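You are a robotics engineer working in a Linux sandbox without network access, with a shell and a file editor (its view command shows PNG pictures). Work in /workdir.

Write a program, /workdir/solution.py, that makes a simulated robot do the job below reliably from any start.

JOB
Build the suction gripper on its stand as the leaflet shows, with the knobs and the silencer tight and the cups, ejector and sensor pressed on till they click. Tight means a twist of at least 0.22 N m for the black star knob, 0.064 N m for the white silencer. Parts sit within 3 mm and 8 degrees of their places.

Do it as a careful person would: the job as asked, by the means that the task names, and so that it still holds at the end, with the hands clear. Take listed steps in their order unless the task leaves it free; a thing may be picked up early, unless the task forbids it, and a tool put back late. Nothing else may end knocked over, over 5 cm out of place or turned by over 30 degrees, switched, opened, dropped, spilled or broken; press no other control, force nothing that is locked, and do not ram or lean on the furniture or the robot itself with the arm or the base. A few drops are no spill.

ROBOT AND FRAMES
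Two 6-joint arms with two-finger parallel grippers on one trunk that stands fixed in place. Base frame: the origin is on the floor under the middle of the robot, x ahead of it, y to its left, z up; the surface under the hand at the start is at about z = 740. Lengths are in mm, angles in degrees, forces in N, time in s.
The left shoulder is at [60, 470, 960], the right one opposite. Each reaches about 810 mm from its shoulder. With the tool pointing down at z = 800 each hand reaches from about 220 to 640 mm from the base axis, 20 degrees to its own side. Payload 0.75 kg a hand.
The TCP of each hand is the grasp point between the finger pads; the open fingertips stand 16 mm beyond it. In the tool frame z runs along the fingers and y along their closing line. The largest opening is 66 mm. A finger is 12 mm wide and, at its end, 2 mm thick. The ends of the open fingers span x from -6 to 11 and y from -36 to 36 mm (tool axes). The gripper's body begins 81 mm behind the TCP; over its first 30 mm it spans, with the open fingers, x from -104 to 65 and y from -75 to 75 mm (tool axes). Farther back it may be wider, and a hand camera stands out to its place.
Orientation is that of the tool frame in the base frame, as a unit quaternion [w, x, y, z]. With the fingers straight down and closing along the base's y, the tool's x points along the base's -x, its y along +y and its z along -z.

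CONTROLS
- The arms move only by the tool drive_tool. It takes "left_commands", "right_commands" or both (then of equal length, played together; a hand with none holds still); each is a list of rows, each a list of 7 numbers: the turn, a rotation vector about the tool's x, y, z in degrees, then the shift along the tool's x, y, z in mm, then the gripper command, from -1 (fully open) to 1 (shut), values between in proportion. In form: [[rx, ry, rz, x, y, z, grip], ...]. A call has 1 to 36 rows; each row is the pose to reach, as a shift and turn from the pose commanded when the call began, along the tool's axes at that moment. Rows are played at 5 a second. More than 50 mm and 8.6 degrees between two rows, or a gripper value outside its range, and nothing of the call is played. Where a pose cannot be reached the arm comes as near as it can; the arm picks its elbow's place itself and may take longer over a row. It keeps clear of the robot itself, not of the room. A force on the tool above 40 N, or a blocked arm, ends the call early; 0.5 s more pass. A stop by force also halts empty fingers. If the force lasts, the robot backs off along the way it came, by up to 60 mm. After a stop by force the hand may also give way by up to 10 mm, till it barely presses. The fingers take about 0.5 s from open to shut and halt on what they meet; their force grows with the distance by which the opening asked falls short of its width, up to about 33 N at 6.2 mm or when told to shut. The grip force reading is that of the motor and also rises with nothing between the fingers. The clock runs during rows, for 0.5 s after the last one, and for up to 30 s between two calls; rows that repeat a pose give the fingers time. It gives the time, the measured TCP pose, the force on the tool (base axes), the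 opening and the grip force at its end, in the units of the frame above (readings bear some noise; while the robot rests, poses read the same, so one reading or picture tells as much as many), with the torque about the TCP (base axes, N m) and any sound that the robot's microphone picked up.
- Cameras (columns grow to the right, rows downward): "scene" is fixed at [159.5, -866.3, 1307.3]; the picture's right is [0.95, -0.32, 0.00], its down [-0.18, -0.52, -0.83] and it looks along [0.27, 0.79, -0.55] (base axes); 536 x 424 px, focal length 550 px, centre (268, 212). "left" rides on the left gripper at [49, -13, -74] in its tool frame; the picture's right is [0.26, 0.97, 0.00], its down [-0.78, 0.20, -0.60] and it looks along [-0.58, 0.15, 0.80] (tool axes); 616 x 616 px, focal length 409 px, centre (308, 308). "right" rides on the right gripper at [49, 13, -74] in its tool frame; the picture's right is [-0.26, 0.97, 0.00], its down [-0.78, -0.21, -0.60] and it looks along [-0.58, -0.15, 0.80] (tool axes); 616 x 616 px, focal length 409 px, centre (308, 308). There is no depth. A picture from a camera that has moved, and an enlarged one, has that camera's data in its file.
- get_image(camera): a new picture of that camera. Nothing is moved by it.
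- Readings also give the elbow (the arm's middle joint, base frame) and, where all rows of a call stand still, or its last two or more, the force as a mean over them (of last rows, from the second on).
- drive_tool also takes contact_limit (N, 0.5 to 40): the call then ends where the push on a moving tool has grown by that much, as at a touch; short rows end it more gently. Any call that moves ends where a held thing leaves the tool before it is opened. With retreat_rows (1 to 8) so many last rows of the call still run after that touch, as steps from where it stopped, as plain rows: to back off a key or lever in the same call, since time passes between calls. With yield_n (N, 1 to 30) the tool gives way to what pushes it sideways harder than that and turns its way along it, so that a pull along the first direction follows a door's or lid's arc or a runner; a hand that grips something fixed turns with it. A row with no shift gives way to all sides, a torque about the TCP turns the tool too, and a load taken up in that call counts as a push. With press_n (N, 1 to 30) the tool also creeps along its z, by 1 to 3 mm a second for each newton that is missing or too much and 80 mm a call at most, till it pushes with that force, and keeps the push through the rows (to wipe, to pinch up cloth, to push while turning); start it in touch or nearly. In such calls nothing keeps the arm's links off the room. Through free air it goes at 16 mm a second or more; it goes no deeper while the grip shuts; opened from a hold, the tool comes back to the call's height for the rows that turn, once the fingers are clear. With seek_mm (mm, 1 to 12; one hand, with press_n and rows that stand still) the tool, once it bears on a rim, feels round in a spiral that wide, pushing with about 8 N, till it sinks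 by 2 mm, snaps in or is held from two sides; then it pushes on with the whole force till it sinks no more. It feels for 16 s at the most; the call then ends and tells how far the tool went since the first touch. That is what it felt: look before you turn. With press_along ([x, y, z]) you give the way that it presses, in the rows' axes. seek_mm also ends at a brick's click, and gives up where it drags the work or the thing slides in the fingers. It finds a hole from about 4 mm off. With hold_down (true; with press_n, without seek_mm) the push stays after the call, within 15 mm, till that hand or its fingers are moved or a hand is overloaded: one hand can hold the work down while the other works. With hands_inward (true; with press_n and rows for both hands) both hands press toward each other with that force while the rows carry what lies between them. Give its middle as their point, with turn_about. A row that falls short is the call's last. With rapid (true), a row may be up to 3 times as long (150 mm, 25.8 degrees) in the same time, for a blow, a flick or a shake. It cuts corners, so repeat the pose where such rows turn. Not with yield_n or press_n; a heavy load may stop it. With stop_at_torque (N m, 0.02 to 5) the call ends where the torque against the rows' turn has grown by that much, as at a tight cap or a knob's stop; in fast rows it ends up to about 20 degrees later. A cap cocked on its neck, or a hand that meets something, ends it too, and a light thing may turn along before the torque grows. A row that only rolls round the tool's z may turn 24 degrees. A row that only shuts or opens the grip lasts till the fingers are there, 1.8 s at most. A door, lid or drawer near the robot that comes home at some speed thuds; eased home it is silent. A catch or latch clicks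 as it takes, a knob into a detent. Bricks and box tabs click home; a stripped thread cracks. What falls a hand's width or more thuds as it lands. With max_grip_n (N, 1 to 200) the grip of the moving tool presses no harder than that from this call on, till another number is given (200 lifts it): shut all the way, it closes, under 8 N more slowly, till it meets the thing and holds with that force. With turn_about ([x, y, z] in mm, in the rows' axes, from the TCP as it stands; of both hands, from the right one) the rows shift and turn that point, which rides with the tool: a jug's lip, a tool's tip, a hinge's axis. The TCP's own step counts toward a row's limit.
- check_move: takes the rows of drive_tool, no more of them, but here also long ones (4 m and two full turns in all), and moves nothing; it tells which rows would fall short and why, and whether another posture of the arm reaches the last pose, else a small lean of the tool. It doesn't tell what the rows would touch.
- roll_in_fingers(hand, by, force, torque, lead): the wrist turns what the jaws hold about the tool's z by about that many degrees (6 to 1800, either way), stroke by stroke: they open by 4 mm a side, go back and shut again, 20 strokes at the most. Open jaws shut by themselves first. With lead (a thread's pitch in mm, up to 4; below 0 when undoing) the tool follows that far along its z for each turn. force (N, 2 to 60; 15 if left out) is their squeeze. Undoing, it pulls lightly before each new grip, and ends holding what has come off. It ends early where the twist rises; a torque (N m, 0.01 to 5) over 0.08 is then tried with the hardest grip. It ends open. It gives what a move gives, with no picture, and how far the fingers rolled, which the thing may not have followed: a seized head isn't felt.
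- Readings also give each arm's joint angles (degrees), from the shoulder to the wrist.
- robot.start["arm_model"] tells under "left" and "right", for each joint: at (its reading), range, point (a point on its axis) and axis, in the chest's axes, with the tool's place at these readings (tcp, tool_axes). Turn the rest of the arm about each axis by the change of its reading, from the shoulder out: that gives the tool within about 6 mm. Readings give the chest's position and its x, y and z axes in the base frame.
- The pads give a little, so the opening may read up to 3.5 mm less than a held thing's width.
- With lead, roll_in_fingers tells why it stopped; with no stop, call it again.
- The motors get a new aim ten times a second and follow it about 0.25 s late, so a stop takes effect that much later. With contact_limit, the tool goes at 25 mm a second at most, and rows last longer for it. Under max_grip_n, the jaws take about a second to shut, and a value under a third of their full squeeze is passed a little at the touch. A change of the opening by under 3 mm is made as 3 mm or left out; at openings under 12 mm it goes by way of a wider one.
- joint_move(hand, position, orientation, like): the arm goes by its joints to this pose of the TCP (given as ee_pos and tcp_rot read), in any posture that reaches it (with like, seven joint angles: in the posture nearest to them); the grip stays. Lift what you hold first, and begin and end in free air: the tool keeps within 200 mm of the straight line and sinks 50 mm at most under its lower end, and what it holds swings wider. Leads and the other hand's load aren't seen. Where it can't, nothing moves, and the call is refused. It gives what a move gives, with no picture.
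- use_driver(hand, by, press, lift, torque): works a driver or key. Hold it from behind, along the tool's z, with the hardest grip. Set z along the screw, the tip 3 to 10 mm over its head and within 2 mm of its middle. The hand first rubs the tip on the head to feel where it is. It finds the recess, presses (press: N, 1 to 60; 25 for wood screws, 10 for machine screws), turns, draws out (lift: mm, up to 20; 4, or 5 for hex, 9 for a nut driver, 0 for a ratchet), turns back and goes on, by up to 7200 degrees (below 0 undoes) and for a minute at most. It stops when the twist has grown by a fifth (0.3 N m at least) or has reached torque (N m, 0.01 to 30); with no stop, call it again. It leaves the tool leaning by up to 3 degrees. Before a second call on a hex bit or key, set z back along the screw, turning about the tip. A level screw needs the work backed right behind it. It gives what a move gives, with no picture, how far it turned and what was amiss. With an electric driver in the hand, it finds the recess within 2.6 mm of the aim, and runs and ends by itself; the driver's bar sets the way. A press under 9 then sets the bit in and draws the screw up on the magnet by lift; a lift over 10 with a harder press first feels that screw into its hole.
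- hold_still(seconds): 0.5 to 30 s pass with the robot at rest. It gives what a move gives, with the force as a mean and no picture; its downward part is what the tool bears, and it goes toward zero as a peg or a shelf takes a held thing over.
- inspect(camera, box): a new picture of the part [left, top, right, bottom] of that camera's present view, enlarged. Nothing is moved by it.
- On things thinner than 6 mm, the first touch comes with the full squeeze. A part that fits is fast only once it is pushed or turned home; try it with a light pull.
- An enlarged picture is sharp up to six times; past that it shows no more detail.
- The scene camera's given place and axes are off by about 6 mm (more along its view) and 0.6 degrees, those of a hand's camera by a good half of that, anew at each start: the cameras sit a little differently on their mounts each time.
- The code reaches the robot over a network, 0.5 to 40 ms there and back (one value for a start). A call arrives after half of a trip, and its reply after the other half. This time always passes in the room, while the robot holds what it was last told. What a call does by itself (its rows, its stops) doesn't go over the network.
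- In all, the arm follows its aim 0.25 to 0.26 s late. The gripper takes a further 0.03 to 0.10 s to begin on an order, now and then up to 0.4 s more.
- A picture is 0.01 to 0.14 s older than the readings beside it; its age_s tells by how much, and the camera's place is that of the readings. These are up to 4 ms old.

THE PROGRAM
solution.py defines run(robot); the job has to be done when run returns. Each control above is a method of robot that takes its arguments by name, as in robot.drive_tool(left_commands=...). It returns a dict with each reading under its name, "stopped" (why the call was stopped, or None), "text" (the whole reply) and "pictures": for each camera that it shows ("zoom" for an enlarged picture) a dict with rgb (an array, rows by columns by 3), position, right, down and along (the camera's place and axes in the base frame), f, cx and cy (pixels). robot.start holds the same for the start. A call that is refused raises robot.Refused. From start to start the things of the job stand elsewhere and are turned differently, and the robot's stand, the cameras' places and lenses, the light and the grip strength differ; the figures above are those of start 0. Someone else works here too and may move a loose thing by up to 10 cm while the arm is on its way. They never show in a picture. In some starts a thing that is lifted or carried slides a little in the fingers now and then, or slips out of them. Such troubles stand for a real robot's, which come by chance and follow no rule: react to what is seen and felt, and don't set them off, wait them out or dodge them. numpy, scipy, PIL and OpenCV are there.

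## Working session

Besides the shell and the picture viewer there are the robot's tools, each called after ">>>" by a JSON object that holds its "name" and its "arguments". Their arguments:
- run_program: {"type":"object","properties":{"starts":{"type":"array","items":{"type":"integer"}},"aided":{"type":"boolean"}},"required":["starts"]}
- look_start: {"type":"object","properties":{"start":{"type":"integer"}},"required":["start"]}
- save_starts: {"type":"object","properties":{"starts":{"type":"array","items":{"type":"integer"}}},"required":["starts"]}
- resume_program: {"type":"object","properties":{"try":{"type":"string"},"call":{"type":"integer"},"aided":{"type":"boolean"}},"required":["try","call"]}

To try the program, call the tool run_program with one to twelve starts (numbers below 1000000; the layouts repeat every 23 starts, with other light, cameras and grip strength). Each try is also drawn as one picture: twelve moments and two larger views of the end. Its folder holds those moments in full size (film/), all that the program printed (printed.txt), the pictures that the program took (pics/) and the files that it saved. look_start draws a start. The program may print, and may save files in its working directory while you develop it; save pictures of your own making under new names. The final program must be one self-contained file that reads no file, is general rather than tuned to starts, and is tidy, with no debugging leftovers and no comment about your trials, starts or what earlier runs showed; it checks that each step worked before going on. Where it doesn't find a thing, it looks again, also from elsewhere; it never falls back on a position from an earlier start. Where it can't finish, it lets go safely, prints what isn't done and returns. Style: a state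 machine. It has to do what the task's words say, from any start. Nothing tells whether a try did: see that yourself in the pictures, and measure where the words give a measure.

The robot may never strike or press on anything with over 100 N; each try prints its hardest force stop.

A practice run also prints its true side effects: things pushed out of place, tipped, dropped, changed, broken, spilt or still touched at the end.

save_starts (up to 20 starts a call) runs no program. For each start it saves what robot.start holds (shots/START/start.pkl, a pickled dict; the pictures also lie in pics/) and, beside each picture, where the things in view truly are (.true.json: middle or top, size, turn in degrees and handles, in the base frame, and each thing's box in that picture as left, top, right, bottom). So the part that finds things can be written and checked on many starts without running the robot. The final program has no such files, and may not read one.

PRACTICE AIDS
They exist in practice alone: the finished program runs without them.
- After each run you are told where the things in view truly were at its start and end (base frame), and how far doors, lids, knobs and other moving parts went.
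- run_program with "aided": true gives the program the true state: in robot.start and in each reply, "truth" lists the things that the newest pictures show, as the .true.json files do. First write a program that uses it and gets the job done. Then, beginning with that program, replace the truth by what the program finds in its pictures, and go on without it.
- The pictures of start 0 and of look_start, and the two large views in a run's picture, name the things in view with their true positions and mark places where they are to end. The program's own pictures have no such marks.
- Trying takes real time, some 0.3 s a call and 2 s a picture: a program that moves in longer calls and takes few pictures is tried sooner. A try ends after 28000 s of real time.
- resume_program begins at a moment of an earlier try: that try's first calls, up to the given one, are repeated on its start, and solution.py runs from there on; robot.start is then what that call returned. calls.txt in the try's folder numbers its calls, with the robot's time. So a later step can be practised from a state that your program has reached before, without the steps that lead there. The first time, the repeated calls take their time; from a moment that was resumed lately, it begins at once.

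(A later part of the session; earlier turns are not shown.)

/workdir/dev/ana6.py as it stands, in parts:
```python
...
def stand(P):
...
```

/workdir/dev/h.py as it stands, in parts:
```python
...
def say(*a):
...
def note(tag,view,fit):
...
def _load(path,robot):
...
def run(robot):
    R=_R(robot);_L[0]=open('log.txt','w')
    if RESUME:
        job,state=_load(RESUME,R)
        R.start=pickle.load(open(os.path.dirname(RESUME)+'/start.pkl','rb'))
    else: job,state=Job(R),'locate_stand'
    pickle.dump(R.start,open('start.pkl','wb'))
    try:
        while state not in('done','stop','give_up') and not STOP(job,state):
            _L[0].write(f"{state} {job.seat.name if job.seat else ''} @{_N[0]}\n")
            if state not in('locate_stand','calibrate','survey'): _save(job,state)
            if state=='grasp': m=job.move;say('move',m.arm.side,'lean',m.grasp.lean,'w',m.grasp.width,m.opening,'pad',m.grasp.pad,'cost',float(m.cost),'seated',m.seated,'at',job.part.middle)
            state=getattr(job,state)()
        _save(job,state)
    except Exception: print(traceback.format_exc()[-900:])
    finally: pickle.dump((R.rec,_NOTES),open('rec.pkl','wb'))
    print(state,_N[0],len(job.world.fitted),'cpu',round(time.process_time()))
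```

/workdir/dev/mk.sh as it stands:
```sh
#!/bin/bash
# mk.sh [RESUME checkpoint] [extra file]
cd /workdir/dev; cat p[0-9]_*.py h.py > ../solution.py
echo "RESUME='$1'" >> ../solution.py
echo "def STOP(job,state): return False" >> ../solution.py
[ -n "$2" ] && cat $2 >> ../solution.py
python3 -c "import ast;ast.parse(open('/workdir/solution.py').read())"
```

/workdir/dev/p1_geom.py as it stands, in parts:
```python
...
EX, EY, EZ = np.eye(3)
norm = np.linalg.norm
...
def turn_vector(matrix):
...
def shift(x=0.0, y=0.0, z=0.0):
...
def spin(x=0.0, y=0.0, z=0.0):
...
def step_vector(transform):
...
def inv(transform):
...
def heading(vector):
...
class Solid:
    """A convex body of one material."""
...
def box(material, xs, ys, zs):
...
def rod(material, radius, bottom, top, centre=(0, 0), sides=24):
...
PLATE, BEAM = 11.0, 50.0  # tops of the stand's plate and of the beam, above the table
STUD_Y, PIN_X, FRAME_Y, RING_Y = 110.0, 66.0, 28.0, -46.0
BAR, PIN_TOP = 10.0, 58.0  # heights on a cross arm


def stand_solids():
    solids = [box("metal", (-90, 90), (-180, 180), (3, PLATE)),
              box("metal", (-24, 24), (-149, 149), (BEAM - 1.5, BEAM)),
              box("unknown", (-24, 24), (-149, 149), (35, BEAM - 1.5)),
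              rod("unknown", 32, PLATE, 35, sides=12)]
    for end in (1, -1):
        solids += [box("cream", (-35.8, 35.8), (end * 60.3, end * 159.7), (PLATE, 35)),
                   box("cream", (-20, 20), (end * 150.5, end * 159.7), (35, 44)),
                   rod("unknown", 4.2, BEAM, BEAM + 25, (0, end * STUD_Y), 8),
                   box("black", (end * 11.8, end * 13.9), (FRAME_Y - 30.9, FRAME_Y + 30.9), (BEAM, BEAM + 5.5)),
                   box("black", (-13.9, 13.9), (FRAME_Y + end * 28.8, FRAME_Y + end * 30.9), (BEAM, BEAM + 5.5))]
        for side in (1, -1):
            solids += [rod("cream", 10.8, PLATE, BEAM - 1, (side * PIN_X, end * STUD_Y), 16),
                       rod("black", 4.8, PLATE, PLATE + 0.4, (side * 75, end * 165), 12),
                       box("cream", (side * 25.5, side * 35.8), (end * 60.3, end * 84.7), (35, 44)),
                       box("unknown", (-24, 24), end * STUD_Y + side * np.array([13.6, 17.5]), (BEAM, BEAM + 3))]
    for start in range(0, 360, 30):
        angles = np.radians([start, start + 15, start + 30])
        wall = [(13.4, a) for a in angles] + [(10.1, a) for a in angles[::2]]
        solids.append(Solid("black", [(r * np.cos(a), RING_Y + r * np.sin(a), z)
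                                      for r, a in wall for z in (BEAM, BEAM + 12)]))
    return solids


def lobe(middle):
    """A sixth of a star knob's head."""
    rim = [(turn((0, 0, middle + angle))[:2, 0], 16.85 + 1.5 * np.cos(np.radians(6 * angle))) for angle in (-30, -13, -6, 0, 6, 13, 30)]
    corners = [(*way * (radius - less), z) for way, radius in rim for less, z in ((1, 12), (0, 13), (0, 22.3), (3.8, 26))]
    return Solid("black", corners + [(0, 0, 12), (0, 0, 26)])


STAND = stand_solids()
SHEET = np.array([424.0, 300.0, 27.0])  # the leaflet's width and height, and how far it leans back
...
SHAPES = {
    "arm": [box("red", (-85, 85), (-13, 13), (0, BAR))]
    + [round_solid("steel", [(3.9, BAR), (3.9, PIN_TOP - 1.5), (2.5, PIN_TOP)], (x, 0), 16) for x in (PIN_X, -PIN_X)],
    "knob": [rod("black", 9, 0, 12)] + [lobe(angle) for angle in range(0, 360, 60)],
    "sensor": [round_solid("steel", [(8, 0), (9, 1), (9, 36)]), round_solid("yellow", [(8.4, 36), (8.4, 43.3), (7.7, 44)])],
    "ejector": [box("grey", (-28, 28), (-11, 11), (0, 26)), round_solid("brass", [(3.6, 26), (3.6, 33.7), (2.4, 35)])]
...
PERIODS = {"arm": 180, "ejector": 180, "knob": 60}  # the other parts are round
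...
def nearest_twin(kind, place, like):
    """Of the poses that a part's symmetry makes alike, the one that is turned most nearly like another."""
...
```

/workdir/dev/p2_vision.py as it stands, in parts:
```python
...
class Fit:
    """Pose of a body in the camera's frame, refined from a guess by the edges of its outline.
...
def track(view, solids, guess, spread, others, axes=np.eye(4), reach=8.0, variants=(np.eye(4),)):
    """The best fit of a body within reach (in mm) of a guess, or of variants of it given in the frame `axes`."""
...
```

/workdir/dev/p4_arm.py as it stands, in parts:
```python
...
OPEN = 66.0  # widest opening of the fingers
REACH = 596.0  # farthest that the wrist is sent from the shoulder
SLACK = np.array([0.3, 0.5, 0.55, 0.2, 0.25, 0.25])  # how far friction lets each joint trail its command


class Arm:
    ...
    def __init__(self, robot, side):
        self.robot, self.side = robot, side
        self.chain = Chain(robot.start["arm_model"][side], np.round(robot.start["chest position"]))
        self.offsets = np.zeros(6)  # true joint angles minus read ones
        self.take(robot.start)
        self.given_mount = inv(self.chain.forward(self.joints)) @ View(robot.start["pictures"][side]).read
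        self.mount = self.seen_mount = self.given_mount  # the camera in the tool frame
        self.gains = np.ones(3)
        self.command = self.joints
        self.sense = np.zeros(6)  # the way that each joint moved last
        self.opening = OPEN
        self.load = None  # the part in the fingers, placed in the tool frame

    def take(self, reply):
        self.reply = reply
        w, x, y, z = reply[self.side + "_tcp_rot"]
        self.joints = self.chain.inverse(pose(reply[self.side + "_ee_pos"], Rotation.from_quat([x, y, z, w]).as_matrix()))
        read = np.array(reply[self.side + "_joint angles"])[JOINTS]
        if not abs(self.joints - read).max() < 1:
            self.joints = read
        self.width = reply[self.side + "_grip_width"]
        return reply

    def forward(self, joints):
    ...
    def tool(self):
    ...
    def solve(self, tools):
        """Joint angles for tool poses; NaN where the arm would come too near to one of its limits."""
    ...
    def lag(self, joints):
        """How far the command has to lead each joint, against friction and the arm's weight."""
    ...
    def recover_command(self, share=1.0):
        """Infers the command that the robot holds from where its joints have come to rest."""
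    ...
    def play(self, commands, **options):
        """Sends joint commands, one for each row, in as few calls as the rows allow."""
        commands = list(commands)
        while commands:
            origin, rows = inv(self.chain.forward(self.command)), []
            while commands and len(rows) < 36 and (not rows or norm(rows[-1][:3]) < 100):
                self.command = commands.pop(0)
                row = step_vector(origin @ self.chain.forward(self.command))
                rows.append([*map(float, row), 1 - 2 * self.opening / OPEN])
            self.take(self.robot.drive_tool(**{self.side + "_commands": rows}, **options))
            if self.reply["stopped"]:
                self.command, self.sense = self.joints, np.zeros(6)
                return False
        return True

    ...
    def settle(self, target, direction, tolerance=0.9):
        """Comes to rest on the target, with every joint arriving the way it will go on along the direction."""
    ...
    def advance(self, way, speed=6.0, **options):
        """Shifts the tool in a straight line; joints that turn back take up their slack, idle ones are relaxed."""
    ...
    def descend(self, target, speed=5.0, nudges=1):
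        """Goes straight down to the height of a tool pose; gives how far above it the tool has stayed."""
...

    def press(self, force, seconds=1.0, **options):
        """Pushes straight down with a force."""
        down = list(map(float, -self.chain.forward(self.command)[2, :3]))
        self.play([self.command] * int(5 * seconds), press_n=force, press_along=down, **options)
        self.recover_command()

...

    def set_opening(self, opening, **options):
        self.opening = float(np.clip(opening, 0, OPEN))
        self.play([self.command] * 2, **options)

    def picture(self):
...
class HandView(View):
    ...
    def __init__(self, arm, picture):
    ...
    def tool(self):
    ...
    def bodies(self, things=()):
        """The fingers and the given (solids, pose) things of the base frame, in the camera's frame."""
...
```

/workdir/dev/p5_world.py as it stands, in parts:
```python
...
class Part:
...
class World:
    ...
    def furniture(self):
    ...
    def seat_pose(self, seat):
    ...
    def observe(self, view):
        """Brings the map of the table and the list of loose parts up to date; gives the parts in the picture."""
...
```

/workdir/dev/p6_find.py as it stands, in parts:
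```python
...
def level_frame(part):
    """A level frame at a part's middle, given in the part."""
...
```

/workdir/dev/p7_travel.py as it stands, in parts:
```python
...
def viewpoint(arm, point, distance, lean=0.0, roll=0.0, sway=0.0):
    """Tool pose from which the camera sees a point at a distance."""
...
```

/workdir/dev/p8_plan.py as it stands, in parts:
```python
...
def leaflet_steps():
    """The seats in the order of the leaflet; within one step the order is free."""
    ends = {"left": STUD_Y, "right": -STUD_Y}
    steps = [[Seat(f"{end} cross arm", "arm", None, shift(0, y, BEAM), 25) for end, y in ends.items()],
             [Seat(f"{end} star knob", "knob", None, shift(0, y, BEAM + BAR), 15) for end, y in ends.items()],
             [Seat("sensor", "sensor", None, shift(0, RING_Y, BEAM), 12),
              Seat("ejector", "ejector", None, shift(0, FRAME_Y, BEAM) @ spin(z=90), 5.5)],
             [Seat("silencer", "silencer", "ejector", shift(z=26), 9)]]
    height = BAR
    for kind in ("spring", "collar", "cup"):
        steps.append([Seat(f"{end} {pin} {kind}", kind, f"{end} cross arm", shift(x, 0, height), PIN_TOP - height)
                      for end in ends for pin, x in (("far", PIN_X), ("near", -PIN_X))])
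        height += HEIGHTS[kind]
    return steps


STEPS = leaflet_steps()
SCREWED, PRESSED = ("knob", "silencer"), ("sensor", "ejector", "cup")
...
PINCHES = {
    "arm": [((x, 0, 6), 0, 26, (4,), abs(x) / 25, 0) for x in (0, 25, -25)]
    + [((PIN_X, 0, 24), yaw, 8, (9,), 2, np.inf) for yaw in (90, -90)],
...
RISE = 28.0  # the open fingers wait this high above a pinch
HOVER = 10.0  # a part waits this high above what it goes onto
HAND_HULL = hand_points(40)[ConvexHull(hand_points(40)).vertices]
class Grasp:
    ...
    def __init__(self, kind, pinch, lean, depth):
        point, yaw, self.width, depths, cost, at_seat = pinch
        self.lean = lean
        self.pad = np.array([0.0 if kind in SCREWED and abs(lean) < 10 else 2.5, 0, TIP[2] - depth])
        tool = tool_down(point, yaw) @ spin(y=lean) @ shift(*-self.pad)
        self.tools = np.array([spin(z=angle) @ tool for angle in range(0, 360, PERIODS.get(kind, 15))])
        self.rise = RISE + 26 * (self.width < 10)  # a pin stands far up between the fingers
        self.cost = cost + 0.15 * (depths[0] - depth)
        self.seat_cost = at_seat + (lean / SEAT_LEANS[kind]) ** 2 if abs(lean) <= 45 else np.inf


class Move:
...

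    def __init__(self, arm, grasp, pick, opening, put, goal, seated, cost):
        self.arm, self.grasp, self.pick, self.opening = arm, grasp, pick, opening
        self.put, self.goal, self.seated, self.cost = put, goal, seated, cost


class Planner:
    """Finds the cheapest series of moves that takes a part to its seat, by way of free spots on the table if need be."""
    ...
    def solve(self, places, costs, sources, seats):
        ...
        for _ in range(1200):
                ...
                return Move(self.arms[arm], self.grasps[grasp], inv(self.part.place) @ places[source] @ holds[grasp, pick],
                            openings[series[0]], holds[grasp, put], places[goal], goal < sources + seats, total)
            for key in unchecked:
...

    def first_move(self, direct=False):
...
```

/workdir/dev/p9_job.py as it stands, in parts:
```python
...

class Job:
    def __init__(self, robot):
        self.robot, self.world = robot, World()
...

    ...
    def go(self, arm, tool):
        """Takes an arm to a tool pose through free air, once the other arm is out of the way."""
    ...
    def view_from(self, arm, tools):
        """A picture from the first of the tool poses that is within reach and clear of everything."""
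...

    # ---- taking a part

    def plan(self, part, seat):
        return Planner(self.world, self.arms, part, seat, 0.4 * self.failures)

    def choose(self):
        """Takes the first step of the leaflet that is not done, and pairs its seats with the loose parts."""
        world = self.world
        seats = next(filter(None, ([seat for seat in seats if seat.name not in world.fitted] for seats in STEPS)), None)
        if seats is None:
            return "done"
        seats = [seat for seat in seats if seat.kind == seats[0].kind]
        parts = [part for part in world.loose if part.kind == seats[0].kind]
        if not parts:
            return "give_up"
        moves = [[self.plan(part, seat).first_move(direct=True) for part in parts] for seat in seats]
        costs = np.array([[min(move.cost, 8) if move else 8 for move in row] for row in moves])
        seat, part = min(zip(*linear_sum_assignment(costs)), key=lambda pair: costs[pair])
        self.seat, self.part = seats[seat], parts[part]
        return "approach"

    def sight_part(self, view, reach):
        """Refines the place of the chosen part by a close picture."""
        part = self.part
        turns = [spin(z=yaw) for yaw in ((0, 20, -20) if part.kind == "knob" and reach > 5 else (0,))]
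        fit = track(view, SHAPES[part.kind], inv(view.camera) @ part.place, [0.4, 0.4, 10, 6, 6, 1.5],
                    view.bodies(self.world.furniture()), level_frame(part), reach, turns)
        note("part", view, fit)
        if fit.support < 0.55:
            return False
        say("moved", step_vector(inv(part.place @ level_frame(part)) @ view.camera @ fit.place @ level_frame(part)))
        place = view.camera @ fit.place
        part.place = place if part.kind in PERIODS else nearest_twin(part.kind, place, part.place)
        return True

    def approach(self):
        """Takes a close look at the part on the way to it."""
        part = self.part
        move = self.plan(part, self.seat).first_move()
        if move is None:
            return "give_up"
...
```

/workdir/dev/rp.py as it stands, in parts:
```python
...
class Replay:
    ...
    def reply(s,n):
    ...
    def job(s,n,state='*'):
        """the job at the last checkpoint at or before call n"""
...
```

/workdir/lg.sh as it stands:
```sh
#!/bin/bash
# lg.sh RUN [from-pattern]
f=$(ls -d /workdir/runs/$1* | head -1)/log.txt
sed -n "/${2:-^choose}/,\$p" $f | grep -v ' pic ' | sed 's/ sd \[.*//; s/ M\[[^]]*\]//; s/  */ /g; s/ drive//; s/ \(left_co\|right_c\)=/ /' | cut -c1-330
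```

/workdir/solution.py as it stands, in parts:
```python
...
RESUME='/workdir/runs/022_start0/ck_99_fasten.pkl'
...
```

```bash
cd /workdir/dev; cp -r /workdir/dev /tmp/dev_ctx4 2>/dev/null; python3 - <<'E'
import re
def sub(f,a,b):
    s=open(f).read();assert s.count(a)==1,(f,a,s.count(a));open(f,'w').write(s.replace(a,b))
s=open('p1_geom.py').read()
i=s.index('def stand_solids');j=s.index('def lobe')
s=s[:i]+'''def cradle_solids():
    solids = [box("metal", (-90, 90), (-180, 180), (3, PLATE)), rod("unknown", 32, PLATE, 35, sides=12)]
    for end in (1, -1):
        solids += [box("cream", (-35.8, 35.8), (end * 60.3, end * 159.7), (PLATE, 35)),
                   box("cream", (-20, 20), (end * 150.5, end * 159.7), (35, 44))]
        for side in (1, -1):
            solids += [rod("cream", 10.8, PLATE, BEAM - 1, (side * PIN_X, end * STUD_Y), 16),
                       rod("black", 4.8, PLATE, PLATE + 0.4, (side * 75, end * 165), 12),
                       box("cream", (side * 25.5, side * 35.8), (end * 60.3, end * 84.7), (35, 44))]
    return solids


def beam_solids():
    solids = [box("metal", (-24, 24), (-149, 149), (BEAM - 1.5, BEAM)), box("unknown", (-24, 24), (-149, 149), (35, BEAM - 1.5))]
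    for end in (1, -1):
        solids += [rod("unknown", 4.2, BEAM, BEAM + 25, (0, end * STUD_Y), 8),
                   box("black", (end * 11.8, end * 13.9), (FRAME_Y - 30.9, FRAME_Y + 30.9), (BEAM, BEAM + 5.5)),
                   box("black", (-13.9, 13.9), (FRAME_Y + end * 28.8, FRAME_Y + end * 30.9), (BEAM, BEAM + 5.5))]
        solids += [box("unknown", (-24, 24), end * STUD_Y + side * np.array([14.0, 18.5]), (BEAM, BEAM + 3)) for side in (1, -1)]
    for start in range(0, 360, 30):
        angles = np.radians([start, start + 15, start + 30])
        wall = [(13.4, a) for a in angles] + [(10.1, a) for a in angles[::2]]
        solids.append(Solid("black", [(r * np.cos(a), RING_Y + r * np.sin(a), z)
                                      for r, a in wall for z in (BEAM, BEAM + 12)]))
    return solids


'''+s[j:]
open('p1_geom.py','w').write(s)
sub('p1_geom.py','STAND = stand_solids()','CRADLE, ON_BEAM = cradle_solids(), beam_solids()  # the beam has a little play in its cradle\nSTAND = CRADLE + ON_BEAM')
sub('p1_geom.py','BAR, PIN_TOP = 10.0, 58.0','BAR, PIN_TOP = 12.0, 58.0')
sub('p8_plan.py','shift(0, y, BEAM + BAR), 15)','shift(0, y, BEAM + BAR), 25 - BAR)')
sub('p8_plan.py','HOVER = 10.0','HOVER = 16.0')
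sub('p8_plan.py','"arm": [((x, 0, 6), 0, 26, (4,)','"arm": [((x, 0, 8), 0, 26, (4,)')
sub('p8_plan.py','''    def __init__(self, arm, grasp, pick, opening, put, goal, seated, cost):
        self.arm, self.grasp, self.pick, self.opening = arm, grasp, pick, opening
        self.put, self.goal, self.seated, self.cost = put, goal, seated, cost''','''    def __init__(self, arm, grasp, pick, put, openings, goal, seated, cost):
        self.arm, self.grasp, self.pick, self.put = arm, grasp, pick, put
        self.openings, self.goal, self.seated, self.cost = openings, goal, seated, cost''')
sub('p8_plan.py','openings[series[0]], holds[grasp, put], places[goal]','holds[grasp, put], [openings[key] for key in series[:2]], places[goal]')
sub('p8_plan.py','if abs(lean) <= 45 else np.inf','if abs(lean) <= (22 if kind in SCREWED else 45) else np.inf')
# arm
s=open('p4_arm.py').read()
i=s.index('    def press(self');j=s.index('    def set_opening')
s=s[:i]+'''    def seek(self):
        """Feels round in a spiral for the hole or the pin beneath the load."""
        down = list(map(float, -self.chain.forward(self.command)[2, :3]))
        self.play([self.command] * 5, press_n=8, press_along=down, seek_mm=4)
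        self.recover_command()

    def push(self, force):
        """Bears straight down and eases off again; each joint is sent as far beyond its place as its softness asks."""
        levers = self.forward(self.joints + np.eye(6))[:, 2, 3] - self.tool[2, 3]
        beyond = -force * levers * np.degrees(1) ** 2 / 1000 / STIFFNESS
        start = self.command
        if self.play([start + share * beyond for share in (0.15, 0.3, 0.45, 0.6, 0.75, 0.9, 1, 1, 1, 1)]):
            self.play([start + share * beyond for share in (0.7, 0.4, 0.1, 0.1)])

    def trace(self, path, trim=0.0, **options):
        """Follows joint angles, one for each row, with a trim added to the commands."""
        commands = []
        for last, joints in zip([path[0], *path], path):
            self.sense = np.clip((joints - last) / 0.2, -1, 1)
            commands.append(joints + self.lag(joints) + trim)
        return self.play(commands + commands[-1:] * 2, rapid=True, **options)

    def twist(self, angle):
        """Rolls the hand slowly clockwise about its fingers; gives the torque that it ends with, in N m."""
        roll = np.eye(6)[5] * self.chain.signs[5] * angle
        self.play(np.linspace(self.command, self.command + roll, int(angle / 3) + 1)[1:])
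        return self.tool[:3, 2] @ self.reply[self.side + "_moment"]

'''+s[j:]
open('p4_arm.py','w').write(s)
sub('p4_arm.py','norm(rows[-1][:3]) < 100','norm(rows[-1][:3]) < 150')
sub('p4_arm.py','trail its command\n','trail its command\nSTIFFNESS = np.array([43, 265, 227, 10, 37, 10])  # of each joint, in N m per radian\n')
sub('p4_arm.py','''        self.reply = reply
''','''        self.reply = reply
        self.clicked |= "click" in reply["text"].lower()
''')
sub('p4_arm.py','''        self.take(robot.start)
''','''        self.clicked = False
        self.take(robot.start)
''')
s=open('p9_job.py').read()
i=s.index('    # ---- taking a part')
s=s[:i]+'''    # ---- taking a part

    def plan(self, part, seat):
        return Planner(self.world, self.arms, part, seat, 0.4 * self.failures)

    def choose(self):
        """Takes the first step of the leaflet that is not done, and pairs its seats with the loose parts."""
        world = self.world
        seats = next(filter(None, ([seat for seat in seats if seat.name not in world.fitted] for seats in STEPS)), None)
        if seats is None:
            return "done"
        seats = [seat for seat in seats if seat.kind == seats[0].kind]
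        parts = [part for part in world.loose if part.kind == seats[0].kind]
        if not parts:
            return "give_up"
        moves = [[self.plan(part, seat).first_move(direct=True) for part in parts] for seat in seats]
        costs = np.array([[min(move.cost, 8) if move else 8 for move in row] for row in moves])
        seat, part = min(zip(*linear_sum_assignment(costs)), key=lambda pair: costs[pair])
        self.seat, self.part = seats[seat], parts[part]
        return "approach"

    def sight_part(self, view, reach):
        """Refines the place of the chosen part by a close picture."""
        part = self.part
        turns = [spin(z=yaw) for yaw in ((0, 20, -20) if part.kind == "knob" and reach > 5 else (0,))]
        fit = track(view, SHAPES[part.kind], inv(view.camera) @ part.place, [0.4, 0.4, 10, 6, 6, 1.5],
                    view.bodies(self.world.furniture()), level_frame(part), reach, turns)
        note("part", view, fit)
        if fit.support < 0.55:
            return False
        say("moved", step_vector(inv(part.place @ level_frame(part)) @ view.camera @ fit.place @ level_frame(part)))
        place = view.camera @ fit.place
        part.place = place if part.kind in PERIODS else nearest_twin(part.kind, place, part.place)
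        if part not in self.world.loose:
            self.world.loose.append(part)
        return True

    def approach(self):
        """Takes a close look at the part on the way to it."""
        part = self.part
        move = self.plan(part, self.seat).first_move()
        require(move, "no grasp is within reach")
        arm, pick = move.arm, part.place @ move.pick
        arm.opening = OPEN
        ways = (170, 140, 200) if part.kind == "arm" else (100, 70, 130)
        view = self.view_from(arm, [pick @ shift(z=-way) for way in ways]
                              + [viewpoint(arm, part.middle, 240, lean) for lean in range(0, 50, 8)])
        self.world.observe(view)
        require(self.sight_part(view, 10.0), "the part is not where it was")
        self.move = self.plan(part, self.seat).first_move()
        require(self.move, "no grasp is within reach")
        return "grasp"

    def grasp(self):
        part, move, arm = self.part, self.move, self.move.arm
        arm.opening = move.openings[0]
        require(self.go(arm, shift(z=move.grasp.rise) @ part.place @ move.pick), "the way to the part is blocked")
        require(self.sight_part(arm.picture(), 5.0), "the part is not where it was")
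        pick = part.place @ move.pick
        require(arm.settle(shift(z=move.grasp.rise - 6) @ pick, -EZ), "the hand does not settle over the part")
        require(arm.descend(pick, nudges=2) < 3.5, "the fingers do not get down to the part")
        arm.set_opening(0, max_grip_n=200)
        say("closed", arm.width, step_vector(inv(pick) @ arm.tool))
        require(-5 < arm.width - move.grasp.width < 3, "the fingers have missed the part")
        self.world.loose.remove(part)
        self.origin = pick @ inv(move.put)
        arm.load, arm.clicked = Part(part.kind, inv(move.put)), False
        require(arm.advance(RISE * EZ), "the part does not lift")
        return "align"

    # ---- putting it in its place

    def measure_load(self, view):
        load, arm = view.arm.load, view.arm
        fit = track(view, SHAPES[load.kind], inv(arm.mount) @ load.place, [1.0, 5, 2, 2.5, 0.5, 3],
                    view.bodies(self.world.furniture()), inv(load.place) @ shift(*self.move.grasp.pad), 5.0)
        note("load", view, fit)
        say("in hand", step_vector(arm.mount @ fit.place @ self.move.put))
        require(fit.support > 0.5, "the part does not show in the fingers")
        load.place = arm.mount @ fit.place

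    def measure_seat(self, view):
        """The seat's pose as this picture shows it: first the whole stand is fitted, then what carries the seat."""
        world, seat, load = self.world, self.seat, view.arm.load
        held = [] if load is None else [(SHAPES[load.kind], view.tool @ load.place)]
        fitted = [part.body for part in world.fitted.values()]
        fit = track(view, STAND, inv(view.camera) @ world.stand, [0.3, 0.3, 0.3, 2, 2, 1.5], view.bodies(held + fitted),
                    inv(world.stand) @ world.seat_pose(seat), 6.0)
        note("stand", view, fit)
        require(fit.support > 0.5, "the stand does not show")
        drift = view.camera @ fit.place @ inv(world.stand)
        say("drift", step_vector(inv(world.seat_pose(seat)) @ drift @ world.seat_pose(seat)))
        base, place = world.fitted[seat.base].body if seat.base else (ON_BEAM, world.stand)
        others = [(solids, drift @ each) for solids, each in [(CRADLE, world.stand), (ON_BEAM, world.stand)] + fitted
                  if solids is not base or each is not place]
        fit = Fit(view, base, inv(view.camera) @ drift @ place, [0.3, 0.3, 0.8, 1, 1, 0.4], view.bodies(held + others),
                  (9, 5, 3, 2), shift(*seat.place[:3, 3]))
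        note("base", view, fit)
        say("base", step_vector(inv(drift @ place @ seat.place) @ view.camera @ fit.place @ seat.place))
        return view.camera @ fit.place @ seat.place

    def measure(self):
        """Looks at the load and at its goal; gives the load's offset from the goal, in the base frame."""
        move, arm = self.move, self.move.arm
        require(arm.width > move.grasp.width - 6, "the part has left the fingers")
        view = arm.picture()
        self.measure_load(view)
        held = view.tool @ arm.load.place
        self.goal = nearest_twin(arm.load.kind, self.measure_seat(view) if move.seated else move.goal, held)
        self.target = self.goal @ inv(arm.load.place)
        say("OFFSET", (held - self.goal)[:3, 3], turn_vector(held @ inv(self.goal)))
        return (held - self.goal)[:3, 3]

    def align(self):
        move, arm = self.move, self.move.arm
        entry = self.seat.entry if move.seated else 0.0
        require(self.go(arm, shift(z=entry + HOVER) @ move.goal @ move.put), "the way is blocked")
        offset = self.measure()
        if not move.seated:
            return "set_down"
        for attempt in range(4):
            require(arm.settle(shift(z=entry + 6) @ self.target, -EZ, 0.6), "the hand does not settle over the seat")
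            if norm(self.measure()[:2]) < 0.8 + 0.2 * attempt:
                break
        return "insert"

    def set_down(self):
        arm = self.move.arm
        require(arm.settle(shift(z=HOVER - 4) @ self.target, -EZ, 3.0), "the hand does not settle over the table")
        require(arm.descend(shift(z=-1.5) @ self.target, 3.0, 2) < 5, "the part does not get down to the table")
        say("down miss", (arm.tool - self.target)[:3, 3])
        return "release"

    def insert(self):
        seat, arm = self.seat, self.move.arm
        arm.descend(shift(z=seat.entry - 7) @ self.target, 3.0, 0)
        if self.measure()[2] > seat.entry - 2:
            arm.seek()
            require(self.measure()[2] < seat.entry - 2, "the part does not go on")
        if seat.kind in SCREWED:
            return "screw"
        short = arm.descend(self.target, nudges=2)
        say("insert miss", (arm.tool - self.target)[:3, 3])
        if seat.kind in PRESSED:
            return "press"
        require(short < 4, "the part does not go down")
        return "release"

    def press(self):
        arm = self.move.arm
        for force in (14, 20, 26, 32):
            if not arm.clicked:
                arm.push(force)
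        self.measure()
        require(arm.clicked, "the part does not click")
        return "release"

    def stroke(self, grip):
        """Joint angles for the longest clockwise turn round the seat's axis, from a tool pose given in the seat."""
        arm = self.move.arm
        pace = np.clip(1.7 / max(norm(grip[:2, 2]), 0.01), 5, 16)
        path = arm.solve(np.array([self.goal @ spin(z=-angle) @ grip for angle in np.arange(0, 720, pace)]))
        runs = np.split(path, np.flatnonzero(~(abs(np.diff(path, axis=0)).max(1) < 40)) + 1)
        return runs[0], max(runs, key=len), pace

    def screw(self):
        move, arm = self.move, self.move.arm
        needed, firm = TWISTS[self.seat.kind]
        level = (inv(self.goal) @ arm.tool @ arm.load.place)[2, 3]
        path, _, pace = self.stroke(shift(z=level - 3) @ inv(arm.load.place))
        _, full, _ = self.stroke(shift(z=level / 2) @ move.put)
        trim, turned = np.zeros(6), 0.0
        while turned < 13 * 360:
            free = arm.trace(path, trim, stop_at_torque=0.3 * needed + 0.02, max_grip_n=firm / 3)
            turned += len(path) * pace
            say("stroke", turned, free, (arm.tool - self.target)[:3, 3], arm.reply[arm.side + "_moment"])
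            arm.set_opening(move.grasp.width + 14)
            path = full
            back = np.linspace(arm.joints, path[0], int(abs(arm.joints - path[0]).max() / 20) + 2)
            arm.trace(back, trim)
            trim += 0.5 * np.clip(path[0] - arm.joints, -1, 1)
            if not free or turned > 8 * 360:
                idle = arm.twist(6)
                arm.set_opening(0, max_grip_n=firm)
                torque = arm.twist(24) - idle
                say("twist", idle, torque, (arm.tool - self.target)[:3, 3])
                if torque > 1.4 * needed:
                    return "release"
                path = path[int(30 / pace):]
            arm.set_opening(0, max_grip_n=firm / 3)
        return "stop"

    def release(self):
        move, arm, part = self.move, self.move.arm, self.part
        arm.set_opening(move.openings[1])
        part.place = nearest_twin(part.kind, self.world.seat_pose(self.seat) if move.seated else move.goal, self.goal)
        arm.load = None
        arm.advance(EZ * move.grasp.rise)
        if move.seated:
            return "verify"
        part.doubt = 1000
        self.world.loose.append(part)
        return "approach"

    def verify(self):
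        part, world = self.part, self.world
        view = self.move.arm.picture()
        seat = nearest_twin(part.kind, self.measure_seat(view), part.place)
        turns = [spin(z=yaw) for yaw in ((0, 20, -20) if part.kind == "knob" else (0,))]
        fit = track(view, SHAPES[part.kind], inv(view.camera) @ seat, [1, 1, 15 if part.kind == "knob" else 2, 1, 1, 2],
                    view.bodies(world.furniture()), reach=3.0, variants=turns)
        note("load", view, fit)
        offset = inv(seat) @ view.camera @ fit.place
        say("VERIFY", step_vector(offset))
        part.place = part.place @ offset
        world.fitted[self.seat.name] = part
        return "choose"
'''
s=s.replace('''class Job:
''','''TWISTS = {"knob": (0.22, 22), "silencer": (0.064, 15)}  # the torque that is asked for, and a grip that slips well above it


class Setback(Exception):
    """A step has not had the outcome that it should have."""


def require(condition, trouble):
    if not condition:
        raise Setback(trouble)


class Job:
''')
open('p9_job.py','w').write(s)
sub('h.py',"m.grasp.width,m.opening,","m.grasp.width,m.openings,")
sub('h.py',"job,state=_load(RESUME,R)\n","job,state=_load(RESUME,R)\n        for a in job.arms: a.clicked=getattr(a,'clicked',False)\n")
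E
python3 - <<'E'
import pickle
s=pickle.load(open('/workdir/shots/0/start.pkl','rb'));print(s.keys());print('click' in s['text'].lower(), s['text'][:300])
E
./mk.sh /workdir/runs/022_start0/ck_84_choose.pkl; ls ../runs/022_start0/ | grep ck_8
```

```text
dict_keys(['stopped', 'text', 'clock', 'left_ee_pos', 'left_tcp_rot', 'left_wrist_force', 'left_moment', 'left_grip_width', 'left_finger_force', 'left_joint angles', 'left_elbow', 'right_ee_pos', 'right_tcp_rot', 'right_wrist_force', 'right_moment', 'right_grip_width', 'right_finger_force', 'right_joint angles', 'right_elbow', 'chest position', 'chest axes', 'pictures', 'arm_model'])
False clock: 0.0
left_ee_pos: [333.3, 117.5, 1006.4]
left_tcp_rot: [-0.007, 0.002, 1.0, 0.009]
left_wrist_force: [0.1, 0.8, 0.4]
left_moment: [0.03, -0.03, 0.01]
left_grip_width: 66.0
left_finger_force: 0.0
left_joint angles: [52.2, 18.4, 0.0, 75.5, 0.0, 87.5, 51.9]
left_elbow: [153.0, 351.1, 1226.1]
righ
ck_82_fasten.pkl
ck_82_release.pkl
ck_84_approach.pkl
ck_84_choose.pkl
ck_86_grasp.pkl
```

>>> {"name": "resume_program", "arguments": {"try": "022_start0", "call": 84, "aided": true}}

```text
start 0: the program ran to its end; ended at 394 s after 84 calls; force stops 1, the hardest at 62 N; side effects: none; picture: runs/025_start0/film.png
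truly, at the start (base frame, mm): green spring middle [282.0, 51.0, 751.0], turned 8.0 degrees; red cross arm middle [293.0, 291.0, 769.0], turned 178.0 degrees; red cross arm middle [439.0, -327.0, 769.0], turned 88.0 degrees; green spring middle [383.0, 207.0, 751.0], turned 109.0 degrees; green spring middle [352.0, -380.0, 751.0], turned -180.0 degrees; brass collar middle [672.0, 312.0, 746.0], turned -124.0 degrees; brass collar middle [404.0, 397.0, 746.0], turned -12.0 degrees; brass collar middle [458.0, -387.0, 746.0], turned -145.0 degrees; green spring middle [515.0, -47.0, 751.0], turned -8.0 degrees; brass collar middle [618.0, -192.0, 746.0], turned 17.0 degrees; blue suction cup middle [454.0, 236.0, 754.0], turned -178.0 degrees; blue suction cup middle [556.0, 267.0, 754.0], turned 123.0 degrees; black star knob middle [454.0, 178.0, 753.0], turned 115.0 degrees; blue suction cup middle [335.0, -439.0, 754.0], turned 33.0 degrees; blue suction cup middle [280.0, -285.0, 754.0], turned 65.0 degrees; grey vacuum ejector middle [536.0, 193.0, 751.0], turned -45.0 degrees
truly, at the end (base frame, mm): green spring middle [282.0, 51.0, 751.0], turned 8.0 degrees; red cross arm middle [402.0, 89.0, 819.0], turned -90.0 degrees; red cross arm middle [399.0, -131.0, 819.0], turned 89.0 degrees; green spring middle [383.0, 207.0, 751.0], turned 109.0 degrees; green spring middle [352.0, -380.0, 751.0], turned -180.0 degrees; brass collar middle [404.0, 397.0, 746.0], turned -12.0 degrees; brass collar middle [458.0, -387.0, 746.0], turned -145.0 degrees; green spring middle [515.0, -47.0, 751.0], turned -8.0 degrees; brass collar middle [618.0, -192.0, 746.0], turned 17.0 degrees; black star knob middle [401.0, 89.0, 815.0], turned 132.0 degrees; blue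 suction cup middle [335.0, -439.0, 754.0], turned 33.0 degrees; blue suction cup middle [280.0, -285.0, 754.0], turned 65.0 degrees; grey vacuum ejector middle [536.0, 193.0, 751.0], turned -45.0 degrees; black star knob middle [544.0, 25.0, 753.0], turned 152.0 degrees; white silencer middle [673.0, -275.0, 749.0], turned -42.0 degrees; part sensor middle [536.0, -208.0, 749.0], turned 41.0 degrees
 1745, in run
    state=getattr(job,state)()
  File "solution.py", line 1645, in screw
    free = arm.trace(path, trim, stop_at_torque=0.3 * needed + 0.02, max_grip_n=firm / 3)
  File "solution.py", line 681, in trace
    return self.play(commands + commands[-1:] * 2, rapid=True, **options)
           ~~~~~~~~~^^^^^^^^^^^^^^^^^^^^^^^^^^^^^^^^^^^^^^^^^^^^^^^^^^^^^
  File "solution.py", line 595, in play
    self.take(self.robot.drive_tool(**{self.side + "_commands": rows}, **options))
              ~~~~~~~~~~~~~~~~~~~~~^^^^^^^^^^^^^^^^^^^^^^^^^^^^^^^^^^^^^^^^^^^^^^
  File "solution.py", line 1714, in call
    r=f(**kw);_N[0]+=1;_LAST['r']=r
           ~~~~~~~~~~~~^^
Refused: row 1 steps farther than a row can; nothing moved

screw 167 2 cpu 4
```

```bash
cd /workdir; ./lg.sh 025 . | cut -c1-210 | head -75; grep -n 'stroke\|twist' runs/025_start0/log.txt | tail -12;  ./lg.sh 025 . | cut -c1-210 | tail -8
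```

```text
choose left cross arm @84
approach left star knob @84
 85 230s l 35 p[451.2, 175.7, 865.4] F[-0.22, -0.38, 2.64] w66.0 g0.0 
 part sup 0.74 n 50 err 0.43
 moved [-0. -0. -0.8 1.5 -1.6 -0.9]
grasp left star knob @86
 move left lean 0 w 34 [48, 42] pad [0. 0. 6.5] cost 0.04 seated True at [452.6 181.1 752.3]
 87 234s l 12 p[454.3, 174.8, 793.9] F[1.2, -1.14, 2.89] w48.0 g0.1 
 part sup 0.87 n 87 err 0.35
 moved [ 0. -0. 0. 0.5 0. 0.8]
 89 237s l 9 p[451.0, 173.2, 785.5] F[-1.55, 1.96, 2.63] w48.0 g0.1 
 90 239s l 10 p[455.2, 174.2, 788.9] F[1.6, -0.09, 2.94] w48.0 g0.1 
 91 242s l 10 p[453.6, 172.9, 787.7] F[1.51, -0.55, 2.99] w48.0 g0.0 
 92 244s l 10 p[454.7, 174.9, 786.9] F[1.19, 0.44, 2.85] w48.0 g0.0 
 93 246s l 7 p[455.7, 173.7, 766.5] F[-0.04, 0.34, 3.0] w48.0 g0.0 
 94 247s l 3 p[455.9, 173.6, 765.1] F[0.28, 0.07, 2.86] w48.0 g0.0 
 95 248s l 2 max_gri=200 p[456.4, 173.7, 764.6] F[1.56, -0.53, 4.18] w33.0 g33.3 
 closed 33.00 [-0.4 -0.2 0.1 -0.3 2.9 0.7]
 96 250s l 7 p[454.0, 174.4, 792.6] F[0.18, -0.37, -5.22] w33.0 g32.9 
align left star knob @96
 97 257s l 29 p[399.2, 86.6, 854.9] F[1.71, -0.77, 2.79] w33.0 g32.5 
 load sup 0.90 n 86 err 0.37
 in hand [ 0. 0.7 -0.1 -0.3 0.8 -0.6]
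 stand sup 0.90 n 188 err 0.37
 drift [-0.1 -0.1 0. 0.6 0.4 0.4]
 base sup 0.97 n 61 err 0.41
 base [-0. 0. -0.1 -0. 0.5 0. ]
 OFFSET [ 0.3 0.7 28.4] [ 0.9 0.3 20.2]
 99 260s l 12 p[398.7, 87.3, 846.3] F[1.83, -1.14, 2.64] w33.0 g32.7 
 100 262s l 10 p[398.2, 86.9, 845.3] F[1.19, -0.62, 2.71] w33.0 g33.2 
 load sup 0.95 n 93 err 0.44
 in hand [ 0.1 0.2 0.1 -0. 0.8 -0.7]
 stand sup 0.85 n 226 err 0.49
 drift [-0.2 0.1 0. 0.9 0.8 0.5]
 base sup 0.84 n 72 err 0.28
 base [ 0. -0. 0. -0. 1.1 0.1]
 OFFSET [-0.4 -0.3 19.1] [-0.5 -0.2 -0.6]
insert left star knob @101
 102 265s l 7 p[398.8, 85.8, 833.5] F[2.15, -2.3, 3.79] w33.0 g33.5 
 load sup 0.97 n 103 err 0.42
 in hand [ 0.2 0.9 0.3 -0.2 0.8 -0.8]
 stand sup 0.67 n 183 err 0.55
 drift [ 0. -0.1 0.1 0.7 0.7 0.5]
 base sup 0.79 n 81 err 0.42
 base [-0. 0. 0.2 -0.3 1.7 0. ]
 OFFSET [ 0.6 -1.8 7.1] [-0.3 0.3 -0.9]
screw left star knob @103
 104 268s l 11 rapid=True stop_at=0.08600000000000001 max_gri=7.333333333333333 p[398.0, 86.8, 832.6] F[-7.8, 6.9, -1.9] w33.4 g8.6 
 105 269s l 2 rapid=True stop_at=0.08600000000000001 max_gri=7.333333333333333 p[398.0, 86.7, 832.6] F[-7.07, 7.52, -1.06] w33.4 g8.9 
 stroke 176.00 True [ 0.1 -1.3 6.1] [-0.21, 0.1, 0.15]
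 106 270s l 2 p[398.7, 87.2, 832.8] F[-6.73, 7.2, -0.03] w47.5 g0.1 
 107 273s l 9 rapid=True p[399.4, 86.2, 831.5] F[6.4, -7.2, -2.1] w47.5 g0.0 
 108 275s l 8 rapid=True p[397.5, 88.7, 827.5] F[3.2, -2.7, -2.5] w47.5 g0.1 
 109 276s l 3 rapid=True p[398.7, 88.4, 828.0] F[5.03, -5.72, -2.73] w47.5 g0.1 
 110 278s l 2 max_gri=7.333333333333333 p[397.9, 89.5, 828.0] F[4.43, -5.38, -1.63] w33.4 g8.6 
 111 283s l 11 rapid=True stop_at=0.08600000000000001 max_gri=7.333333333333333 p[398.6, 84.7, 829.0] F[7.1, -10.9, -2.1] w33.4 g8.9 
 112 285s l 10 rapid=True stop_at=0.08600000000000001 max_gri=7.333333333333333 p[396.3, 87.2, 828.6] F[7.0, -8.9, 0.0] w33.2 g8.2 
 113 286s l 2 rapid=True stop_at=0.08600000000000001 max_gri=7.333333333333333 p[396.3, 87.2, 828.6] F[6.48, -8.97, -0.32] w33.2 g8.5 
 stroke 512.00 True [-1.5 -0.7 2. ] [0.13, 0.02, 0.1]
 114 287s l 2 p[396.5, 87.5, 828.8] F[3.75, -5.54, -3.52] w48.2 g0.0 
 115 290s l 9 rapid=True p[396.2, 87.2, 829.3] F[-0.1, -2.0, -2.2] w48.2 g0.1 
 116 292s l 8 rapid=True p[396.3, 87.5, 829.7] F[-0.3, -0.9, -2.7] w48.2 g0.1 
 117 292s l 2 rapid=True p[396.6, 87.5, 829.8] F[-0.07, -0.13, -3.01] w48.2 g0.0 
 118 295s l 2 max_gri=7.333333333333333 p[397.7, 87.3, 830.1] F[2.99, -4.01, -1.26] w32.8 g7.3 
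 119 299s l 11 rapid=True stop_at=0.08600000000000001 max_gri=7.333333333333333 p[398.2, 85.8, 830.2] F[-0.4, -1.4, -0.7] w32.8 g7.5 
 120 302s l 10 rapid=True stop_at=0.08600000000000001 max_gri=7.333333333333333 p[397.4, 86.4, 829.9] F[5.1, -7.3, 0.5] w32.8 g7.8 
 121 302s l 2 rapid=True stop_at=0.08600000000000001 max_gri=7.333333333333333 p[397.5, 86.4, 829.9] F[5.29, -7.63, 0.09] w32.8 g7.9 
 stroke 848.00 True [-0.3 -1.5 3.3] [0.11, 0.09, 0.11]
 122 304s l 2 p[397.8, 86.5, 830.0] F[4.85, -6.85, -2.54] w47.7 g0.1 
 123 306s l 9 rapid=True p[397.8, 87.2, 830.7] F[2.8, -2.7, -2.3] w47.7 g0.0 
 124 308s l 8 rapid=True p[398.1, 87.0, 831.0] F[2.6, -3.2, -2.4] w47.7 g0.0 
 125 309s l 3 rapid=True p[398.5, 87.4, 831.3] F[3.36, -3.95, -2.62] w47.7 g0.1 
 126 311s l 2 max_gri=7.333333333333333 p[397.9, 86.8, 831.3] F[3.64, -4.79, -1.33] w33.4 g8.4 
 127 314s l 11 rapid=True stop_at=0.08600000000000001 max_gri=7.333333333333333 p[398.2, 86.0, 831.4] F[-0.3, -2.3, 0.3] w33.4 g8.3 
 128 317s l 10 rapid=True stop_at=0.08600000000000001 max_gri=7.333333333333333 p[397.3, 86.8, 831.2] F[1.1, -1.9, -0.3] w33.4 g8.3 
55:      stroke 176.00 True [ 0.1 -1.3  6.1] [-0.21, 0.1, 0.15]
64:      stroke 512.00 True [-1.5 -0.7  2. ] [0.13, 0.02, 0.1]
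73:      stroke 848.00 True [-0.3 -1.5  3.3] [0.11, 0.09, 0.11]
82:      stroke 1184.00 True [-0.5 -1.1  4.6] [-0.05, -0.18, 0.07]
91:      stroke 1520.00 True [-0.6 -1.   5.3] [-0.1, -0.1, 0.1]
100:      stroke 1856.00 True [ 0.1 -1.3  5.7] [0.06, 0.03, 0.17]
109:      stroke 2192.00 True [-0.2 -1.   5.7] [-0.09, -0.01, 0.13]
117:      stroke 2528.00 False [21.1 -0.5 10.5] [-0.01, -0.06, -0.06]
124:      twist -0.09 -0.05 [ 7.5 36.5 10.6]
 161 384s l 2 p[418.0, 87.8, 837.9] F[-1.39, 1.34, -0.33] w47.5 g0.1 
 162 387s l 9 rapid=True p[413.2, 119.9, 835.2] F[-12.6, 22.9, 16.3] w46.9 g0.0 
 163 388s l 8 rapid=True p[405.7, 125.5, 836.5] F[-2.6, 3.1, 2.3] w47.3 g0.1 stopped in row 3 (left hand): the force on the tool passed its limit at 62 N (the readings are from after the stop); the commanded po
 164 388s l 2 p[405.9, 124.4, 836.4] F[-3.5, 3.7, 0.1] w47.5 g0.2 
 165 391s l 2 max_gri=22 p[406.6, 124.4, 836.8] F[-2.84, 2.84, 0.54] w0.0 g4.4 
 166 393s l 8 p[406.3, 124.7, 836.9] F[-7.1, 7.4, -0.5] w0.0 g4.3 
 twist -0.09 -0.05 [ 7.5 36.5 10.6]
 167 394s l 2 max_gri=7.333333333333333 p[406.4, 124.6, 837.0] F[-5.79, 6.14, 0.37] w0.0 g4.5 
```

```bash
cd /workdir; grep -A0 '^  1[56][0-9] ' runs/025_start0/log.txt | sed 's/  */ /g; s/rapid=True//; s/stop_at=[0-9.]*/S/; s/max_gri=[0-9.]*/G/' | cut -c1-260; python3 - <<'E'
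import pickle
rec,_=pickle.load(open('/workdir/runs/025_start0/rec.pkl','rb'))
for n,k,r in rec:
    if 154<=n<=163 and 'clock' in r: print(n,r['left_joint angles'],r['left_ee_pos'])
E
```

```text
 150 360s drive l left_co=2 G p[398.0, 87.2, 832.6] F[1.09, -1.83, -0.34] M[0.09, 0.01, -0.06] w33.4 g8.5 
 151 365s drive l left_co=11  S G p[398.7, 85.8, 832.4] F[-1.0, 0.8, -0.2] M[-0.09, -0.07, 0.12] w33.4 g8.2 
 152 367s drive l left_co=10  S G p[397.6, 86.9, 832.4] F[-2.9, 2.4, -0.2] M[-0.17, 0.03, 0.17] w33.4 g9.0 
 153 368s drive l left_co=2  S G p[397.6, 86.9, 832.3] F[-2.45, 1.13, -0.02] M[-0.09, -0.01, 0.13] w33.4 g8.0 
--
 154 369s drive l left_co=2 p[397.9, 87.5, 832.4] F[-1.98, 1.61, -0.71] M[0.08, 0.01, 0.09] w47.5 g0.0 
 155 372s drive l left_co=9  p[398.3, 86.9, 832.7] F[2.2, -4.6, -0.1] M[0.11, 0.04, -0.14] w47.5 g0.1 
 156 374s drive l left_co=8  p[398.3, 86.8, 832.8] F[0.2, 0.8, 0.7] M[-0.05, -0.07, -0.17] w47.5 g0.1 
 157 375s drive l left_co=3  p[399.1, 87.0, 832.5] F[1.22, -1.63, -0.22] M[0.07, -0.01, -0.12] w47.5 g0.0 
 158 377s drive l left_co=2 G p[398.5, 87.2, 832.7] F[0.61, -1.42, 0.22] M[0.15, 0.06, -0.12] w33.2 g8.7 
 159 380s drive l left_co=11  S G p[398.2, 86.4, 832.9] F[2.0, -3.1, 2.1] M[0.04, 0.13, 0.22] w33.9 g5.8 
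 160 383s drive l left_co=10  S G p[418.8, 87.0, 837.6] F[-0.5, -1.0, -0.5] M[-0.01, -0.06, -0.06] w26.6 g0.7 stopped in row 10 (left hand): the torque grew by the amount asked; the commanded pose is now the measured one 
--
 161 384s drive l left_co=2 p[418.0, 87.8, 837.9] F[-1.39, 1.34, -0.33] M[-0.09, -0.02, -0.1] w47.5 g0.1 
 162 387s drive l left_co=9  p[413.2, 119.9, 835.2] F[-12.6, 22.9, 16.3] M[-0.22, -0.06, -1.29] w46.9 g0.0 
 163 388s drive l left_co=8  p[405.7, 125.5, 836.5] F[-2.6, 3.1, 2.3] M[0.03, 0.16, 0.08] w47.3 g0.1 stopped in row 3 (left hand): the force on the tool passed its limit at 62 N (the readings are from after the stop); the commanded pose is now the measured one
 164 388s drive l left_co=2 p[405.9, 124.4, 836.4] F[-3.5, 3.7, 0.1] M[0.12, 0.01, 0.09] w47.5 g0.2 
 165 391s drive l left_co=2 G p[406.6, 124.4, 836.8] F[-2.84, 2.84, 0.54] M[0.01, 0.1, -0.06] w0.0 g4.4 
 166 393s drive l left_co=8 p[406.3, 124.7, 836.9] F[-7.1, 7.4, -0.5] M[-0.12, -0.05, 0.14] w0.0 g4.3 
--
 167 394s drive l left_co=2 G p[406.4, 124.6, 837.0] F[-5.79, 6.14, 0.37] M[-0.1, -0.04, 0.14] w0.0 g4.5 
154 [49.2, 38.1, 0.0, 76.9, -1.9, 63.0, -163.9] [397.9, 87.5, 832.4]
155 [49.2, 38.1, 0.0, 76.9, -1.8, 62.9, -14.0] [398.3, 86.9, 832.7]
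156 [49.2, 38.1, 0.0, 76.9, -1.7, 62.8, 136.8] [398.3, 86.8, 832.8]
157 [49.2, 38.1, 0.0, 76.9, -2.0, 62.7, 155.9] [399.1, 87.0, 832.5]
158 [49.2, 38.1, 0.0, 77.0, -1.9, 62.9, 156.2] [398.5, 87.2, 832.7]
159 [49.2, 38.1, 0.0, 76.8, -1.7, 63.0, -3.0] [398.2, 86.4, 832.9]
160 [47.7, 38.1, 0.0, 76.1, -2.4, 60.3, -158.7] [418.8, 87.0, 837.6]
161 [47.7, 38.1, 0.0, 76.1, -2.5, 60.7, -158.6] [418.0, 87.8, 837.9]
162 [46.1, 37.3, 0.0, 78.0, -3.8, 65.8, -2.9] [413.2, 119.9, 835.2]
163 [46.3, 36.6, 0.0, 78.9, -3.7, 67.2, 14.4] [405.7, 125.5, 836.5]
```

```bash
cd /workdir; python3 dev/vn.py 025 s=640 101 103; cd dev; python3 - <<'E'
from rp import *
R=Replay('025');j=R.job(101);print(j.world.stand[:3,3],heading(j.world.stand[:3,0]),j.world.seat_pose(j.seat)[:3,3]); print([ (k,p.place[:3,3]) for k,p in j.world.fitted.items()])
E
```

```text
[400.7 -17.3 740. ] 0.9970157527200043 [398.79  92.68 802.  ]
[('right cross arm', array([ 402.62, -127.28,  790.  ])), ('left cross arm', array([398.79,  92.68, 790.  ]))]
```

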